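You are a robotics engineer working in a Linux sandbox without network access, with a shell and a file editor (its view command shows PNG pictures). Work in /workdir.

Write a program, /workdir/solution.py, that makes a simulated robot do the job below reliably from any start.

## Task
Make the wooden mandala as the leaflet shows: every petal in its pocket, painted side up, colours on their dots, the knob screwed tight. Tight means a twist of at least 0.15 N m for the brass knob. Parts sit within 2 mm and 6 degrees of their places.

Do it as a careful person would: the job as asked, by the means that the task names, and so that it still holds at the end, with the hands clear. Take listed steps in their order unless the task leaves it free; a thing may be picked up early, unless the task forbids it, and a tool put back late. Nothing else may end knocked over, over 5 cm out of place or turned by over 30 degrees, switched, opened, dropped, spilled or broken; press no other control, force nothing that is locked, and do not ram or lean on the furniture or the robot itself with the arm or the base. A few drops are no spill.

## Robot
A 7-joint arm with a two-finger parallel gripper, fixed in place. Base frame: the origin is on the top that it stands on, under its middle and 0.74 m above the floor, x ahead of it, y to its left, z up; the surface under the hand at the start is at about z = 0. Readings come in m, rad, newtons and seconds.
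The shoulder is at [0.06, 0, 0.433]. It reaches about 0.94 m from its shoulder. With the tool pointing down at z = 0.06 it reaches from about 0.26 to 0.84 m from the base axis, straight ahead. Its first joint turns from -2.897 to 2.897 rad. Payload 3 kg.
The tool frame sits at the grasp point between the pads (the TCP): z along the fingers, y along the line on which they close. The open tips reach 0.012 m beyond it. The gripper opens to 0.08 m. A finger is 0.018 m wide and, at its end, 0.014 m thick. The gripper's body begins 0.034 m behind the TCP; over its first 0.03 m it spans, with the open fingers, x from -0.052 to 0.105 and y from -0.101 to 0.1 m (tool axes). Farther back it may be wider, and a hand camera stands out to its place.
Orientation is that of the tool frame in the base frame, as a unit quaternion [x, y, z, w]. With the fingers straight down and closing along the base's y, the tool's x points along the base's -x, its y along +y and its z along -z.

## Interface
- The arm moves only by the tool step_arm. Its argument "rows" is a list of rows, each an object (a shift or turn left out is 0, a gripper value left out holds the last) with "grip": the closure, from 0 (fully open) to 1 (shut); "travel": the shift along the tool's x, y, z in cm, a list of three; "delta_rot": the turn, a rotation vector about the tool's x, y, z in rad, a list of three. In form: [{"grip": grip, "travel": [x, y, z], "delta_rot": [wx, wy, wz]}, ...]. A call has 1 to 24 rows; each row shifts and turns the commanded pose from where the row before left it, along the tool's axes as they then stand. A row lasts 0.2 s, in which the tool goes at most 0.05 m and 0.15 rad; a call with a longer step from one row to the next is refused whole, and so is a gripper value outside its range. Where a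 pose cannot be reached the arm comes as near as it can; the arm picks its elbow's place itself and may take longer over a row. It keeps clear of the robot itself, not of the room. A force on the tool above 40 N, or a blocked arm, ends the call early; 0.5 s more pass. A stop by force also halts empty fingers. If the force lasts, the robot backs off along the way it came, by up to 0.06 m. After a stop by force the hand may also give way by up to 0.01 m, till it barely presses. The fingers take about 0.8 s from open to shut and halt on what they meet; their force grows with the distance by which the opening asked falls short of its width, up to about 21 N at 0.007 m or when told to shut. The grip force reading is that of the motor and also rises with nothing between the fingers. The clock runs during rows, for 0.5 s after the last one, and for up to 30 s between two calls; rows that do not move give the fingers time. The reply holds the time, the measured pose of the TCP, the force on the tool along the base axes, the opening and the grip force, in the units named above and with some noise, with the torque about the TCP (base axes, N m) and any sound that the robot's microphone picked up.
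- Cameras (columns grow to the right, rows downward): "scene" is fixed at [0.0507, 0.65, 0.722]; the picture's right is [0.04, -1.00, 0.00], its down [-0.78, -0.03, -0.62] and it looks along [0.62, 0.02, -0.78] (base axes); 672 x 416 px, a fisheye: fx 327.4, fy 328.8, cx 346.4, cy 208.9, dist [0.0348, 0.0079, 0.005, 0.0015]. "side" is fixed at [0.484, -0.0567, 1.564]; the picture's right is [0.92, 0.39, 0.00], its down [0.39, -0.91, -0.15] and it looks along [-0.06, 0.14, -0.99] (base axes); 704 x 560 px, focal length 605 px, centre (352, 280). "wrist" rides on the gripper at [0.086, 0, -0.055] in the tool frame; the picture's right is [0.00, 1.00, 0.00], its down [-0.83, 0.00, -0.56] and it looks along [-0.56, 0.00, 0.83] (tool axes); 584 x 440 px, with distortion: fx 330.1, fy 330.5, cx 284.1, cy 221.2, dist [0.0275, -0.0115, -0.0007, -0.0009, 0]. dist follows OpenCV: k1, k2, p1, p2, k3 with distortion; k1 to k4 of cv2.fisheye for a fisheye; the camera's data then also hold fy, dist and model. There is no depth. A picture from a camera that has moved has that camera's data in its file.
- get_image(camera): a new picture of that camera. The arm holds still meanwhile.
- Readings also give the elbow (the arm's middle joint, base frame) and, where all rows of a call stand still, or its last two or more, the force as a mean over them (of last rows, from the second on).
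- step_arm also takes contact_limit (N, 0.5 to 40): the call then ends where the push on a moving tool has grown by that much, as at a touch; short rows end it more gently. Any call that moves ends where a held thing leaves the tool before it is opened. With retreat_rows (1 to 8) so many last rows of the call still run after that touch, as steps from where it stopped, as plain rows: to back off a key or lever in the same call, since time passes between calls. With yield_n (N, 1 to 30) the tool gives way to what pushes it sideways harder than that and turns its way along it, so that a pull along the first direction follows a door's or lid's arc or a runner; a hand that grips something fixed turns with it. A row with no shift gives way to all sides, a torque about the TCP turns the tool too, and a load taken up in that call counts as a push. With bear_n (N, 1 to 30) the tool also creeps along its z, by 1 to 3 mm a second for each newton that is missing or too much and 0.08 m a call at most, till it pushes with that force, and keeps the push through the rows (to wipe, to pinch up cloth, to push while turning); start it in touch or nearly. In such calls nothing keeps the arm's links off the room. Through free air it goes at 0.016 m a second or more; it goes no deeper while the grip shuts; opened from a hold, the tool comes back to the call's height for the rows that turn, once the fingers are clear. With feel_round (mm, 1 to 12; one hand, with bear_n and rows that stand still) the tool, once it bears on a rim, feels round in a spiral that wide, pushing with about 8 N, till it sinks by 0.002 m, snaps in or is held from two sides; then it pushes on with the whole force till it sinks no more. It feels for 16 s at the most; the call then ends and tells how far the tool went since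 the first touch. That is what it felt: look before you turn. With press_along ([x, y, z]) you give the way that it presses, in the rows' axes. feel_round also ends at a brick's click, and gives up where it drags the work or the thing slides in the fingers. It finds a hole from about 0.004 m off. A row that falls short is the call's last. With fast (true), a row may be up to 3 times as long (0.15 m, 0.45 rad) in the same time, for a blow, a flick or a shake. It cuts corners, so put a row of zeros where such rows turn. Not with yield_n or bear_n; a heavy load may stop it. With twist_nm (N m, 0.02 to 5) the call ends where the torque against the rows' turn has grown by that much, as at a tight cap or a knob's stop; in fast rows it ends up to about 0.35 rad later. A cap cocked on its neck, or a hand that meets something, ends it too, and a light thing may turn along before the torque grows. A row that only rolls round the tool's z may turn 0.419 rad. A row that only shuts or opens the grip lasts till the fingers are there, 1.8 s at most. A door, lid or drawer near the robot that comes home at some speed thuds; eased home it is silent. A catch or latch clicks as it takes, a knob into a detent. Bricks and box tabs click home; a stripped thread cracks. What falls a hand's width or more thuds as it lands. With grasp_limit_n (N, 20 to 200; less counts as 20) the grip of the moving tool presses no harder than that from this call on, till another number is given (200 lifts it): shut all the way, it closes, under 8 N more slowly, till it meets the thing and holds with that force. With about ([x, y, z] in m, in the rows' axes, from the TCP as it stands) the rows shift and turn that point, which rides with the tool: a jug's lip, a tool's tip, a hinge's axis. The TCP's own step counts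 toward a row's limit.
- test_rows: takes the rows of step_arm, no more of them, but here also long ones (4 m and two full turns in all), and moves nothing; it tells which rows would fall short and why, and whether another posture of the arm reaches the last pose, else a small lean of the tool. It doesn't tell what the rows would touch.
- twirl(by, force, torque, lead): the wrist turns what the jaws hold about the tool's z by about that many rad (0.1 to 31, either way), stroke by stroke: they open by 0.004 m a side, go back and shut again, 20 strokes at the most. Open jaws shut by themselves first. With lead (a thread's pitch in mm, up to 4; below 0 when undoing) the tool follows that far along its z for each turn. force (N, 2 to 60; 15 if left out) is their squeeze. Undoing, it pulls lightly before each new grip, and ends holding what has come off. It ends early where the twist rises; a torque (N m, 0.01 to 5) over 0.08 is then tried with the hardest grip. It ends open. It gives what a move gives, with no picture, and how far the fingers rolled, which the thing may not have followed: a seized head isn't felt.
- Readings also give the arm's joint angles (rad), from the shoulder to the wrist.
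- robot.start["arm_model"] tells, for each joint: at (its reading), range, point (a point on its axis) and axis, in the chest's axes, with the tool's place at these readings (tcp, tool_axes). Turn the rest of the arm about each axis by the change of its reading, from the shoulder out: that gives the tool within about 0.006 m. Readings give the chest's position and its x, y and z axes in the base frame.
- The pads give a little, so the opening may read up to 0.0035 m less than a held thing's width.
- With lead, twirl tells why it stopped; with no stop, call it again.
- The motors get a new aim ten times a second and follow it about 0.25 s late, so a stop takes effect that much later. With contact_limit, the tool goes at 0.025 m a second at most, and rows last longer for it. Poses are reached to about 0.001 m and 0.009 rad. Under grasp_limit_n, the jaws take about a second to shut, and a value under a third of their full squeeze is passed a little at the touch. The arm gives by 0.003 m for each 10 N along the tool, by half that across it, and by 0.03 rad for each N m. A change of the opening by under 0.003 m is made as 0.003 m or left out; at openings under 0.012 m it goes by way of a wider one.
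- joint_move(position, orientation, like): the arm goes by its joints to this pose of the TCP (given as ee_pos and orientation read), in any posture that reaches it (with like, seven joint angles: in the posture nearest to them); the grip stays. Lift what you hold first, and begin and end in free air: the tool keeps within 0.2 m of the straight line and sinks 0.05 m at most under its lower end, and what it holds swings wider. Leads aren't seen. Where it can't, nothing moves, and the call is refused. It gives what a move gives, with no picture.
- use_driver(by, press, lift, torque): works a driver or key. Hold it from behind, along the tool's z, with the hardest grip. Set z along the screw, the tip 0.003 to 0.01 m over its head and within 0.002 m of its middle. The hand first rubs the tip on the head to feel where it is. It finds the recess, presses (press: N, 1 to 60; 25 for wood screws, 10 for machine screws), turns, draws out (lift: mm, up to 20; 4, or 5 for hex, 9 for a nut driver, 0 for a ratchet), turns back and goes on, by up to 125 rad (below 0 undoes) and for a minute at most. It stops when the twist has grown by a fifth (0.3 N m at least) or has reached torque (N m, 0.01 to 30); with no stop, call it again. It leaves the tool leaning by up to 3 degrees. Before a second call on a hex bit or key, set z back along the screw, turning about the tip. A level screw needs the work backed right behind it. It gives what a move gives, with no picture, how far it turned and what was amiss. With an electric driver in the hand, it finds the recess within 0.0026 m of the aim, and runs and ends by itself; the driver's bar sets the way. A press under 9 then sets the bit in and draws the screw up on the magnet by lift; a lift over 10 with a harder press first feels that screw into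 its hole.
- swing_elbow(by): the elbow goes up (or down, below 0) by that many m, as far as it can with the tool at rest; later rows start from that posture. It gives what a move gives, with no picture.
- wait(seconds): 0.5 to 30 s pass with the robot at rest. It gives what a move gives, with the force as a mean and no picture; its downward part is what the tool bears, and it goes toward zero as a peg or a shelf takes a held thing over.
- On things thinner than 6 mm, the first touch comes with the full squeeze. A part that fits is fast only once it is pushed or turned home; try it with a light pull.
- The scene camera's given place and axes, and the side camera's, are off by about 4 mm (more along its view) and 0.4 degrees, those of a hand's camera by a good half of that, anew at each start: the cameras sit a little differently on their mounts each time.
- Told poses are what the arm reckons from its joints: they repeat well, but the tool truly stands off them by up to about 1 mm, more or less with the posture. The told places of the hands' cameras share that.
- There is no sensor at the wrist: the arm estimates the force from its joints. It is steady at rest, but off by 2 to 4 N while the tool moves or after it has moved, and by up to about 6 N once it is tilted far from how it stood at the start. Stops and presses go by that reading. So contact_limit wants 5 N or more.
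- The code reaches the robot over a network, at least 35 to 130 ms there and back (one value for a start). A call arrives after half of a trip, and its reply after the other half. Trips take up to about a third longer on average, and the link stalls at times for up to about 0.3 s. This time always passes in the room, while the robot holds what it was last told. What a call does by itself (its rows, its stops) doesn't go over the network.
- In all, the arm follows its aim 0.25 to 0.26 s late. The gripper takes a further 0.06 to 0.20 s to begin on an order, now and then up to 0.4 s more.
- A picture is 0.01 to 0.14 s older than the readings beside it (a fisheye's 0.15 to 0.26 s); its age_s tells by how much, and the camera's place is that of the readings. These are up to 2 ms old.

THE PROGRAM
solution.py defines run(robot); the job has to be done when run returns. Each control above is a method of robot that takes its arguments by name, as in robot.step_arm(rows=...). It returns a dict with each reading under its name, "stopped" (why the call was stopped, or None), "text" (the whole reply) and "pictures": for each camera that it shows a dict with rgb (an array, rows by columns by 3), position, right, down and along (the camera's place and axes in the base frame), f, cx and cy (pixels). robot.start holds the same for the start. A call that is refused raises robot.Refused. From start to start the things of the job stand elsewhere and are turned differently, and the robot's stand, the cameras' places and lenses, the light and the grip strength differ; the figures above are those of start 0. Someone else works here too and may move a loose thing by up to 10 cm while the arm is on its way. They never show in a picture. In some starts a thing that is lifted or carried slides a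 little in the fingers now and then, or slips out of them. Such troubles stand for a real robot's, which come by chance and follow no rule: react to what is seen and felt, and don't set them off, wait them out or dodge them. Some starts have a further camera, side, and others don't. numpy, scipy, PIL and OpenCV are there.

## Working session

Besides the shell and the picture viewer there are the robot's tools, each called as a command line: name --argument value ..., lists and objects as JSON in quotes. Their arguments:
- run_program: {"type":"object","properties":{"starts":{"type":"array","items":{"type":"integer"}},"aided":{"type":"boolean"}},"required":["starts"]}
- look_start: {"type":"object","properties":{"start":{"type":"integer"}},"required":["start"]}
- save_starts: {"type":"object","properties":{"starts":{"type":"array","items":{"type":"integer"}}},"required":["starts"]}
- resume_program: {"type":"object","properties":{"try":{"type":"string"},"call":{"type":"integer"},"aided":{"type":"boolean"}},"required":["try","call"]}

Start 0 reads:
clock: 0.0
ee_pos: [0.5045, -0.0505, 0.3238]
orientation: [0.0, 1.0, 0.0, 0.0]
force: [0.0, 0.0, 0.0]
moment: [0.0, 0.0, 0.0]
finger_gap: 0.0801
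grasp_force: 0.1
joint angles: [0.26, -0.148, -0.377, 2.534, -0.08, 0.747, -0.054]
elbow: [0.0959, -0.0221, 0.757]
chest position: [0.0, 0.0, 0.4331]
chest axes: [[1.0, -0.0002, 0.0], [0.0002, 1.0, 0.0], [0.0, 0.0, 1.0]]
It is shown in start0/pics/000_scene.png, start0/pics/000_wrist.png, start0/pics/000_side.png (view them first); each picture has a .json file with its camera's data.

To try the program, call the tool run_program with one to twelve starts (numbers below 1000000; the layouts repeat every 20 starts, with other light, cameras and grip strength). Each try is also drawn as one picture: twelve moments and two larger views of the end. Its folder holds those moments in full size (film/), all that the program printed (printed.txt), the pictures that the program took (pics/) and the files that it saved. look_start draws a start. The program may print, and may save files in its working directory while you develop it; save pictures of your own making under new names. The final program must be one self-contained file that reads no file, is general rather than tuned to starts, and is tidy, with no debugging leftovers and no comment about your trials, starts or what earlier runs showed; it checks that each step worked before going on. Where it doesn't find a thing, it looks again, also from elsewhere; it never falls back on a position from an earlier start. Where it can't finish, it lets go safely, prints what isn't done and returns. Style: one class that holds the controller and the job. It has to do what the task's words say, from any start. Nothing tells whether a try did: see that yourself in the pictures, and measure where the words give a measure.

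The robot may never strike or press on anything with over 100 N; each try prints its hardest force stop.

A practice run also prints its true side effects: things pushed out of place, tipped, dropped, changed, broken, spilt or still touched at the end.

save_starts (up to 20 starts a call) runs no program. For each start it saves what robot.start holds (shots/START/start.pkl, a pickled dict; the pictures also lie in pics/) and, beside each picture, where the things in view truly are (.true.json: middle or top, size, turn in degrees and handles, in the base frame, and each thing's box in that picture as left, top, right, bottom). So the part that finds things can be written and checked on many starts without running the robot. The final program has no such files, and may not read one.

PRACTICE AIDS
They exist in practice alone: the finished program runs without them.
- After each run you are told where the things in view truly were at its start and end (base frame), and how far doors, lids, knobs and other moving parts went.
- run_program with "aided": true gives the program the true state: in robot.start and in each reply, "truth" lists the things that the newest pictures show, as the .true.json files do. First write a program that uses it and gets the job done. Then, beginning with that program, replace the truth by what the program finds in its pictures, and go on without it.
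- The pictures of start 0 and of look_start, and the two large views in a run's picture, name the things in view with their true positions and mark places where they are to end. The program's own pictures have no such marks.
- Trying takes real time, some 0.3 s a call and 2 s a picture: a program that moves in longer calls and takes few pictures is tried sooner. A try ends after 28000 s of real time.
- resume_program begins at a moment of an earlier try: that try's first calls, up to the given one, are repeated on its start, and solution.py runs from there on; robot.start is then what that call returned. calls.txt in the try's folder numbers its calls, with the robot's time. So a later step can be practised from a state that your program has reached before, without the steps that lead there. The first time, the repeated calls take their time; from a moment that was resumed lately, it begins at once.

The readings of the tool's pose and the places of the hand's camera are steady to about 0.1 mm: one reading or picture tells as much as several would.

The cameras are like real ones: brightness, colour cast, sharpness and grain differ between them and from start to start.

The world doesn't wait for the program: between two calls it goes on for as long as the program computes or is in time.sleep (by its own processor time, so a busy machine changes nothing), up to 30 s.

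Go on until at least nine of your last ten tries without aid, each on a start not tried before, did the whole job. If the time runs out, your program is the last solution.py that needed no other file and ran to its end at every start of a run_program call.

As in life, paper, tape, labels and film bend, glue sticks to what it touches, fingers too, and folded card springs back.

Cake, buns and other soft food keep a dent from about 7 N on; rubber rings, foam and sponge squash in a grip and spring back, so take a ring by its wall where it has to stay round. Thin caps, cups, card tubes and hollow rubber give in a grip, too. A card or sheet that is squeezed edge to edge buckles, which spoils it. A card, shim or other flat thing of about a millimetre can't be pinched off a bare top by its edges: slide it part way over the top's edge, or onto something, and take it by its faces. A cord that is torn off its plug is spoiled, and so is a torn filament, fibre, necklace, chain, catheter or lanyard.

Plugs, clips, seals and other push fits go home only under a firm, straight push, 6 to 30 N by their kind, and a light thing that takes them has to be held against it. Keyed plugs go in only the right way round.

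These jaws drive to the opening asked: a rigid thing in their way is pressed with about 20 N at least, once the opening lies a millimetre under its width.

```bash
cd /workdir; ls -laR . | head -50; cat start0/pics/*.json; nproc; free -g; python3 -c "import cv2, numpy, scipy; print(cv2.__version__, numpy.__version__, scipy.__version__)"
```

```text
.:
total 16
drwxr-xr-x  4 agent agent 4096 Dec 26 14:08 .
drwxr-xr-x 22 root  root  4096 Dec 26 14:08 ..
drwxr-xr-x  2 agent agent 4096 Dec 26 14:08 pics
drwxr-xr-x  3 agent agent 4096 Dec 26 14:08 start0

./pics:
total 8
drwxr-xr-x 2 agent agent 4096 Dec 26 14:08 .
drwxr-xr-x 4 agent agent 4096 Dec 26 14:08 ..

./start0:
total 12
drwxr-xr-x 3 agent agent 4096 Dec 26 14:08 .
drwxr-xr-x 4 agent agent 4096 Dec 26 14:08 ..
drwxr-xr-x 2 agent agent 4096 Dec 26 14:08 pics

./start0/pics:
total 1432
drwxr-xr-x 2 agent agent   4096 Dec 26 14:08 .
drwxr-xr-x 3 agent agent   4096 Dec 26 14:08 ..
-rw-r--r-- 1 agent agent    266 Jan  1  1970 000_scene.json
-rw-r--r-- 1 agent agent 454869 Jan  1  1970 000_scene.png
-rw-r--r-- 1 agent agent    196 Jan  1  1970 000_side.json
-rw-r--r-- 1 agent agent 537178 Jan  1  1970 000_side.png
-rw-r--r-- 1 agent agent    276 Jan  1  1970 000_wrist.json
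-rw-r--r-- 1 agent agent 445959 Jan  1  1970 000_wrist.png
{"position": [0.0507, 0.65, 0.722], "right": [0.0399, -0.9992, 0.0], "down": [-0.784, -0.0313, -0.62], "along": [0.6195, 0.0248, -0.7846], "f": 327.4, "cx": 346.4, "cy": 208.9, "fy": 328.8, "dist": [0.0348, 0.0079, 0.005, 0.0015], "model": "fisheye", "age_s": 0.254}{"position": [0.484, -0.0567, 1.564], "right": [0.9199, 0.3921, 0.0], "down": [0.3878, -0.9098, -0.1483], "along": [-0.0581, 0.1364, -0.9889], "f": 604.9, "cx": 352.0, "cy": 280.0, "age_s": 0.101}{"position": [0.4186, -0.0504, 0.3784], "right": [-0.0006, 1.0, 0.0003], "down": [0.8265, 0.0003, 0.5628], "along": [0.5628, 0.0006, -0.8265], "f": 330.1, "cx": 284.1, "cy": 221.2, "fy": 330.5, "dist": [0.0275, -0.0115, -0.0007, -0.0009, 0], "model": "radial", "age_s": 0.031}2
               total        used        free      shared  buff/cache   available
Mem:               3           0           3           0           0           3
Swap:              0           0           0
4.12.0 2.3.5 1.16.1
```

View /workdir/start0/pics/000_scene.png

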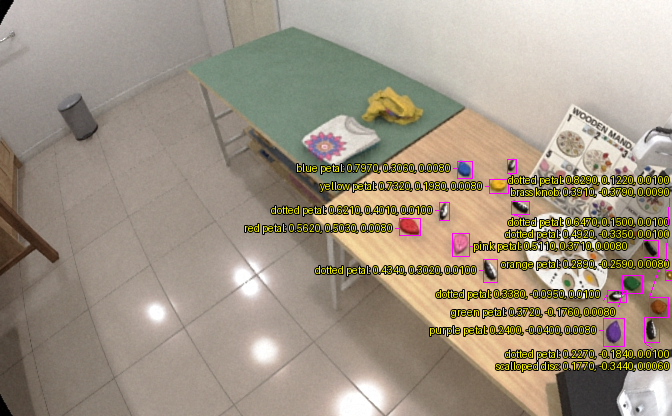

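View /workdir/start0/pics/000_wrist.png

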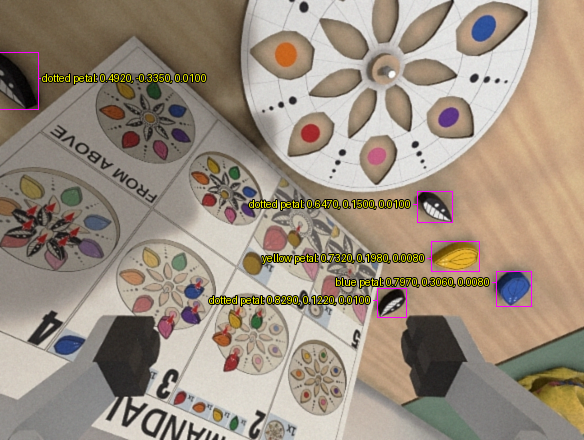

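View /workdir/start0/pics/000_side.png

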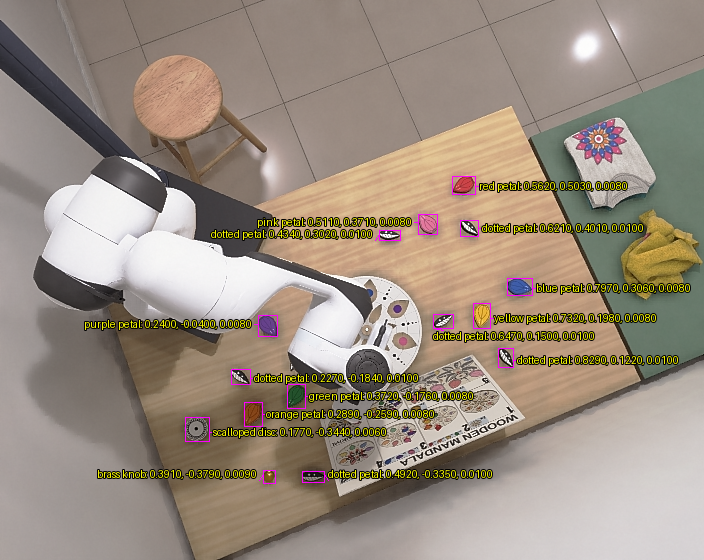

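save_starts --starts '[0,1,2,3,4,5,6,7,8,9,10,11,12,13,14,15,16,17,18,19]'

```text
shots/0: start.pkl, pics/000_scene.true.json, pics/000_wrist.true.json, pics/000_side.true.json
shots/1: start.pkl, pics/000_scene.true.json, pics/000_wrist.true.json, pics/000_side.true.json
shots/2: start.pkl, pics/000_scene.true.json, pics/000_wrist.true.json, pics/000_side.true.json
shots/3: start.pkl, pics/000_scene.true.json, pics/000_wrist.true.json, pics/000_side.true.json
shots/4: start.pkl, pics/000_scene.true.json, pics/000_wrist.true.json, pics/000_side.true.json
shots/5: start.pkl, pics/000_scene.true.json, pics/000_wrist.true.json, pics/000_side.true.json
shots/6: start.pkl, pics/000_scene.true.json, pics/000_wrist.true.json, pics/000_side.true.json
shots/7: start.pkl, pics/000_scene.true.json, pics/000_wrist.true.json, pics/000_side.true.json
shots/8: start.pkl, pics/000_scene.true.json, pics/000_wrist.true.json, pics/000_side.true.json
shots/9: start.pkl, pics/000_scene.true.json, pics/000_wrist.true.json, pics/000_side.true.json
shots/10: start.pkl, pics/000_scene.true.json, pics/000_wrist.true.json, pics/000_side.true.json
shots/11: start.pkl, pics/000_scene.true.json, pics/000_wrist.true.json, pics/000_side.true.json
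shots/12: start.pkl, pics/000_scene.true.json, pics/000_wrist.true.json, pics/000_side.true.json
shots/13: start.pkl, pics/000_scene.true.json, pics/000_wrist.true.json, pics/000_side.true.json
shots/14: start.pkl, pics/000_scene.true.json, pics/000_wrist.true.json, pics/000_side.true.json
shots/15: start.pkl, pics/000_scene.true.json, pics/000_wrist.true.json, pics/000_side.true.json
shots/16: start.pkl, pics/000_scene.true.json, pics/000_wrist.true.json, pics/000_side.true.json
shots/17: start.pkl, pics/000_scene.true.json, pics/000_wrist.true.json, pics/000_side.true.json
shots/18: start.pkl, pics/000_scene.true.json, pics/000_wrist.true.json, pics/000_side.true.json
shots/19: start.pkl, pics/000_scene.true.json, pics/000_wrist.true.json, pics/000_side.true.json
```

```bash
cd /workdir; ls shots/0 shots/0/pics; cat shots/0/pics/000_side.true.json; echo; cat shots/0/pics/000_wrist.true.json; python3 -c "
import pickle
d=pickle.load(open('shots/0/start.pkl','rb'))
for k,v in d.items():
    if k=='pictures':
        for c,p in v.items(): print(c,{a:(b if a!='rgb' else b.shape) for a,b in p.items()})
    else: print(k,v)
"
```

```text
shots/0:
pics
start.pkl

shots/0/pics:
000_scene.json
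000_scene.png
000_scene.true.json
000_side.json
000_side.png
000_side.true.json
000_wrist.json
000_wrist.png
000_wrist.true.json
{"time_s": 0.0, "things": [{"name": "red petal", "centre": [0.562, 0.503, 0.008], "size": [0.061, 0.042, 0.016], "yaw": -129.0, "tilt": 0, "foot_top_z": [0.0, 0.016], "box": [452, 176, 475, 194]}, {"name": "orange petal", "centre": [0.289, -0.259, 0.008], "size": [0.061, 0.042, 0.016], "yaw": -91.0, "tilt": 0, "foot_top_z": [0.0, 0.016], "box": [244, 402, 262, 426]}, {"name": "yellow petal", "centre": [0.732, 0.198, 0.008], "size": [0.061, 0.042, 0.016], "yaw": -78.0, "tilt": 0, "foot_top_z": [0.0, 0.016], "box": [473, 303, 490, 328]}, {"name": "green petal", "centre": [0.372, -0.176, 0.008], "size": [0.061, 0.042, 0.016], "yaw": -99.0, "tilt": 0, "foot_top_z": [0.0, 0.016], "box": [287, 384, 305, 408]}, {"name": "blue petal", "centre": [0.797, 0.306, 0.008], "size": [0.061, 0.042, 0.016], "yaw": 10.0, "tilt": 0, "foot_top_z": [0.0, 0.016], "box": [507, 278, 532, 295]}, {"name": "purple petal", "centre": [0.24, -0.04, 0.008], "size": [0.061, 0.042, 0.016], "yaw": -29.0, "tilt": 0, "foot_top_z": [0.0, 0.016], "box": [258, 315, 277, 336]}, {"name": "pink petal", "centre": [0.511, 0.371, 0.008], "size": [0.061, 0.042, 0.016], "yaw": 155.0, "tilt": 0, "foot_top_z": [0.0, 0.016], "box": [418, 214, 437, 234]}, {"name": "dotted petal", "centre": [0.434, 0.302, 0.01], "size": [0.054, 0.024, 0.019], "yaw": 17.0, "tilt": 0, "foot_top_z": [0.0, 0.019], "box": [379, 230, 400, 240]}, {"name": "dotted petal", "centre": [0.338, -0.095, 0.01], "size": [0.054, 0.024, 0.019], "yaw": -91.0, "tilt": 0, "foot_top_z": [0.0, 0.019]}, {"name": "dotted petal", "centre": [0.647, 0.15, 0.01], "size": [0.054, 0.024, 0.019], "yaw": 53.0, "tilt": 0, "foot_top_z": [0.0, 0.019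], "box": [433, 314, 453, 328]}, {"name": "dotted petal", "centre": [0.227, -0.184, 0.01], "size": [0.054, 0.024, 0.019], "yaw": -15.0, "tilt": 0, "foot_top_z": [0.0, 0.019], "box": [231, 369, 250, 384]}, {"name": "dotted petal", "centre": [0.621, 0.401, 0.01], "size": [0.054, 0.024, 0.019], "yaw": -19.0, "tilt": 0, "foot_top_z": [0.0, 0.019], "box": [460, 220, 478, 236]}, {"name": "dotted petal", "centre": [0.492, -0.335, 0.01], "size": [0.054, 0.024, 0.019], "yaw": 22.0, "tilt": 0, "foot_top_z": [0.0, 0.019], "box": [302, 471, 324, 482]}, {"name": "dotted petal", "centre": [0.829, 0.122, 0.01], "size": [0.054, 0.024, 0.019], "yaw": -34.0, "tilt": 0, "foot_top_z": [0.0, 0.019], "box": [498, 348, 513, 367]}, {"name": "scalloped disc", "centre": [0.177, -0.344, 0.006], "size": [0.058, 0.058, 0.012], "yaw": -151.0, "tilt": 0, "foot_top_z": [0.0, 0.012], "box": [185, 417, 209, 441]}, {"name": "brass knob", "centre": [0.391, -0.379, 0.009], "size": [0.028, 0.028, 0.017], "yaw": -41.0, "tilt": 0, "foot_top_z": [0.0, 0.017], "box": [263, 470, 275, 483]}]}
{"time_s": 0.0, "things": [{"name": "red petal", "centre": [0.562, 0.503, 0.008], "size": [0.061, 0.042, 0.016], "yaw": -129.0, "tilt": 0, "foot_top_z": [0.0, 0.016]}, {"name": "orange petal", "centre": [0.289, -0.259, 0.008], "size": [0.061, 0.042, 0.016], "yaw": -91.0, "tilt": 0, "foot_top_z": [0.0, 0.016]}, {"name": "yellow petal", "centre": [0.732, 0.198, 0.008], "size": [0.061, 0.042, 0.016], "yaw": -78.0, "tilt": 0, "foot_top_z": [0.0, 0.016], "box": [431, 241, 479, 271]}, {"name": "green petal", "centre": [0.372, -0.176, 0.008], "size": [0.061, 0.042, 0.016], "yaw": -99.0, "tilt": 0, "foot_top_z": [0.0, 0.016]}, {"name": "blue petal", "centre": [0.797, 0.306, 0.008], "size": [0.061, 0.042, 0.016], "yaw": 10.0, "tilt":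 0, "foot_top_z": [0.0, 0.016], "box": [496, 271, 531, 306]}, {"name": "purple petal", "centre": [0.24, -0.04, 0.008], "size": [0.061, 0.042, 0.016], "yaw": -29.0, "tilt": 0, "foot_top_z": [0.0, 0.016]}, {"name": "pink petal", "centre": [0.511, 0.371, 0.008], "size": [0.061, 0.042, 0.016], "yaw": 155.0, "tilt": 0, "foot_top_z": [0.0, 0.016]}, {"name": "dotted petal", "centre": [0.434, 0.302, 0.01], "size": [0.054, 0.024, 0.019], "yaw": 17.0, "tilt": 0, "foot_top_z": [0.0, 0.019]}, {"name": "dotted petal", "centre": [0.338, -0.095, 0.01], "size": [0.054, 0.024, 0.019], "yaw": -91.0, "tilt": 0, "foot_top_z": [0.0, 0.019]}, {"name": "dotted petal", "centre": [0.647, 0.15, 0.01], "size": [0.054, 0.024, 0.019], "yaw": 53.0, "tilt": 0, "foot_top_z": [0.0, 0.019], "box": [417, 191, 452, 222]}, {"name": "dotted petal", "centre": [0.227, -0.184, 0.01], "size": [0.054, 0.024, 0.019], "yaw": -15.0, "tilt": 0, "foot_top_z": [0.0, 0.019]}, {"name": "dotted petal", "centre": [0.621, 0.401, 0.01], "size": [0.054, 0.024, 0.019], "yaw": -19.0, "tilt": 0, "foot_top_z": [0.0, 0.019]}, {"name": "dotted petal", "centre": [0.492, -0.335, 0.01], "size": [0.054, 0.024, 0.019], "yaw": 22.0, "tilt": 0, "foot_top_z": [0.0, 0.019], "box": [-20, 52, 38, 109]}, {"name": "dotted petal", "centre": [0.829, 0.122, 0.01], "size": [0.054, 0.024, 0.019], "yaw": -34.0, "tilt": 0, "foot_top_z": [0.0, 0.019], "box": [377, 288, 406, 317]}, {"name": "scalloped disc", "centre": [0.177, -0.344, 0.006], "size": [0.058, 0.058, 0.012], "yaw": -151.0, "tilt": 0, "foot_top_z": [0.0, 0.012]}, {"name": "brass knob", "centre": [0.391, -0.379, 0.009], "size": [0.028, 0.028, 0.017], "yaw": -41.0, "tilt": 0, "foot_top_z": [0.0, 0.017]}]}stopped None
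text clock: 0.0
ee_pos: [0.5045, -0.0505, 0.3238]
orientation: [0.0, 1.0, 0.0, 0.0]
force: [0.0, 0.0, 0.0]
moment: [0.0, 0.0, 0.0]
finger_gap: 0.0801
grasp_force: 0.1
joint angles: [0.26, -0.148, -0.377, 2.534, -0.08, 0.747, -0.054]
elbow: [0.0959, -0.0221, 0.757]
chest position: [0.0, 0.0, 0.4331]
chest axes: [[1.0, -0.0002, 0.0], [0.0002, 1.0, 0.0], [0.0, 0.0, 1.0]]
clock 0.0
ee_pos [0.5045, -0.0505, 0.3238]
orientation [0.0, 1.0, 0.0, 0.0]
force [0.0, 0.0, 0.0]
moment [0.0, 0.0, 0.0]
finger_gap 0.0801
grasp_force 0.1
joint angles [0.26, -0.148, -0.377, 2.534, -0.08, 0.747, -0.054]
elbow [0.0959, -0.0221, 0.757]
chest position [0.0, 0.0, 0.4331]
chest axes [[1.0, -0.0002, 0.0], [0.0002, 1.0, 0.0], [0.0, 0.0, 1.0]]
scene {'position': array([0.0507, 0.65  , 0.722 ]), 'right': array([ 0.0399, -0.9992,  0.    ]), 'down': array([-0.784 , -0.0313, -0.62  ]), 'along': array([ 0.6195,  0.0248, -0.7846]), 'f': 327.4, 'cx': 346.4, 'cy': 208.9, 'fy': 328.8, 'dist': array([0.0348, 0.0079, 0.005 , 0.0015]), 'model': 'fisheye', 'age_s': 0.254, 'rgb': (416, 672, 3)}
wrist {'position': array([ 0.4186, -0.0504,  0.3784]), 'right': array([-6.e-04,  1.e+00,  3.e-04]), 'down': array([8.265e-01, 3.000e-04, 5.628e-01]), 'along': array([ 5.628e-01,  6.000e-04, -8.265e-01]), 'f': 330.1, 'cx': 284.1, 'cy': 221.2, 'fy': 330.5, 'dist': array([ 0.0275, -0.0115, -0.0007, -0.0009,  0.    ]), 'model': 'radial', 'age_s': 0.031, 'rgb': (440, 584, 3)}
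side {'position': array([ 0.484 , -0.0567,  1.564 ]), 'right': array([0.9199, 0.3921, 0.    ]), 'down': array([ 0.3878, -0.9098, -0.1483]), 'along': array([-0.0581,  0.1364, -0.9889]), 'f': 604.9, 'cx': 352.0, 'cy': 280.0, 'age_s': 0.101, 'rgb': (560, 704, 3)}
arm_model {'at': [0.26075, -0.14748, -0.37699, 2.53387, -0.08081, 0.74735, -0.05393], 'range': [[-2.86234, 2.86234], [-1.72788, 1.72788], [-2.86234, 2.86234], [0.10472, 3.03687], [-2.86234, 2.86234], [-0.57596, 3.12414], [-3.64774, 2.07694]], 'point': [[0.06, 0.0, 0.0], [0.06, 0.0, 0.0], [0.0151, -0.012, 0.3126], [0.0963, -0.0218, 0.3239], [0.4166, -0.0456, 0.0979], [0.4166, -0.0456, 0.0979], [0.5044, -0.0504, -0.0092]], 'axis': [[0.0, 0.0, 1.0], [-0.2579, 0.9662, 0.0], [-0.142, -0.0379, 0.9891], [0.1121, 0.9922, 0.0541], [0.6782, -0.0366, -0.734], [0.0531, 0.9986, -0.0007], [-0.0007, -0.0007, -1.0]], 'slides': [False, False, False, False, False, False, False], 'tcp': [0.5043, -0.0505, -0.1092], 'tool_axes': [[-1.0, -0.0007, 0.0007], [-0.0007, 1.0, -0.0007], [-0.0007, -0.0007, -1.0]]}
```

```bash
cd /workdir; mkdir -p v; python3 -c "
import cv2, numpy as np
for k in range(0,20,4):
    ims=[cv2.imread(f'shots/{s}/pics/000_side.png') for s in range(k,k+4)]
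    print([i.shape for i in ims])
    ims=[cv2.resize(i,(704,560)) for i in ims]
    cv2.imwrite(f'v/side{k}.png',np.vstack([np.hstack(ims[:2]),np.hstack(ims[2:])]))
    ims=[cv2.imread(f'shots/{s}/pics/000_wrist.png') for s in range(k,k+4)]
    print([i.shape for i in ims])
    cv2.imwrite(f'v/wrist{k}.png',np.vstack([np.hstack(ims[:2]),np.hstack(ims[2:])]))
    ims=[cv2.imread(f'shots/{s}/pics/000_scene.png') for s in range(k,k+4)]
    print([i.shape for i in ims])
    cv2.imwrite(f'v/scene{k}.png',np.vstack([np.hstack(ims[:2]),np.hstack(ims[2:])]))
"
```

```text
[(560, 704, 3), (560, 704, 3), (560, 704, 3), (560, 704, 3)]
[(440, 584, 3), (440, 584, 3), (440, 584, 3), (440, 584, 3)]
[(416, 672, 3), (416, 672, 3), (416, 672, 3), (416, 672, 3)]
[(560, 704, 3), (560, 704, 3), (560, 704, 3), (560, 704, 3)]
[(440, 584, 3), (440, 584, 3), (440, 584, 3), (440, 584, 3)]
[(416, 672, 3), (416, 672, 3), (416, 672, 3), (416, 672, 3)]
[(560, 704, 3), (560, 704, 3), (560, 704, 3), (560, 704, 3)]
[(440, 584, 3), (440, 584, 3), (440, 584, 3), (440, 584, 3)]
[(416, 672, 3), (416, 672, 3), (416, 672, 3), (416, 672, 3)]
[(560, 704, 3), (560, 704, 3), (560, 704, 3), (560, 704, 3)]
[(440, 584, 3), (440, 584, 3), (440, 584, 3), (440, 584, 3)]
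[(416, 672, 3), (416, 672, 3), (416, 672, 3), (416, 672, 3)]
[(560, 704, 3), (560, 704, 3), (560, 704, 3), (560, 704, 3)]
[(440, 584, 3), (440, 584, 3), (440, 584, 3), (440, 584, 3)]
[(416, 672, 3), (416, 672, 3), (416, 672, 3), (416, 672, 3)]
```

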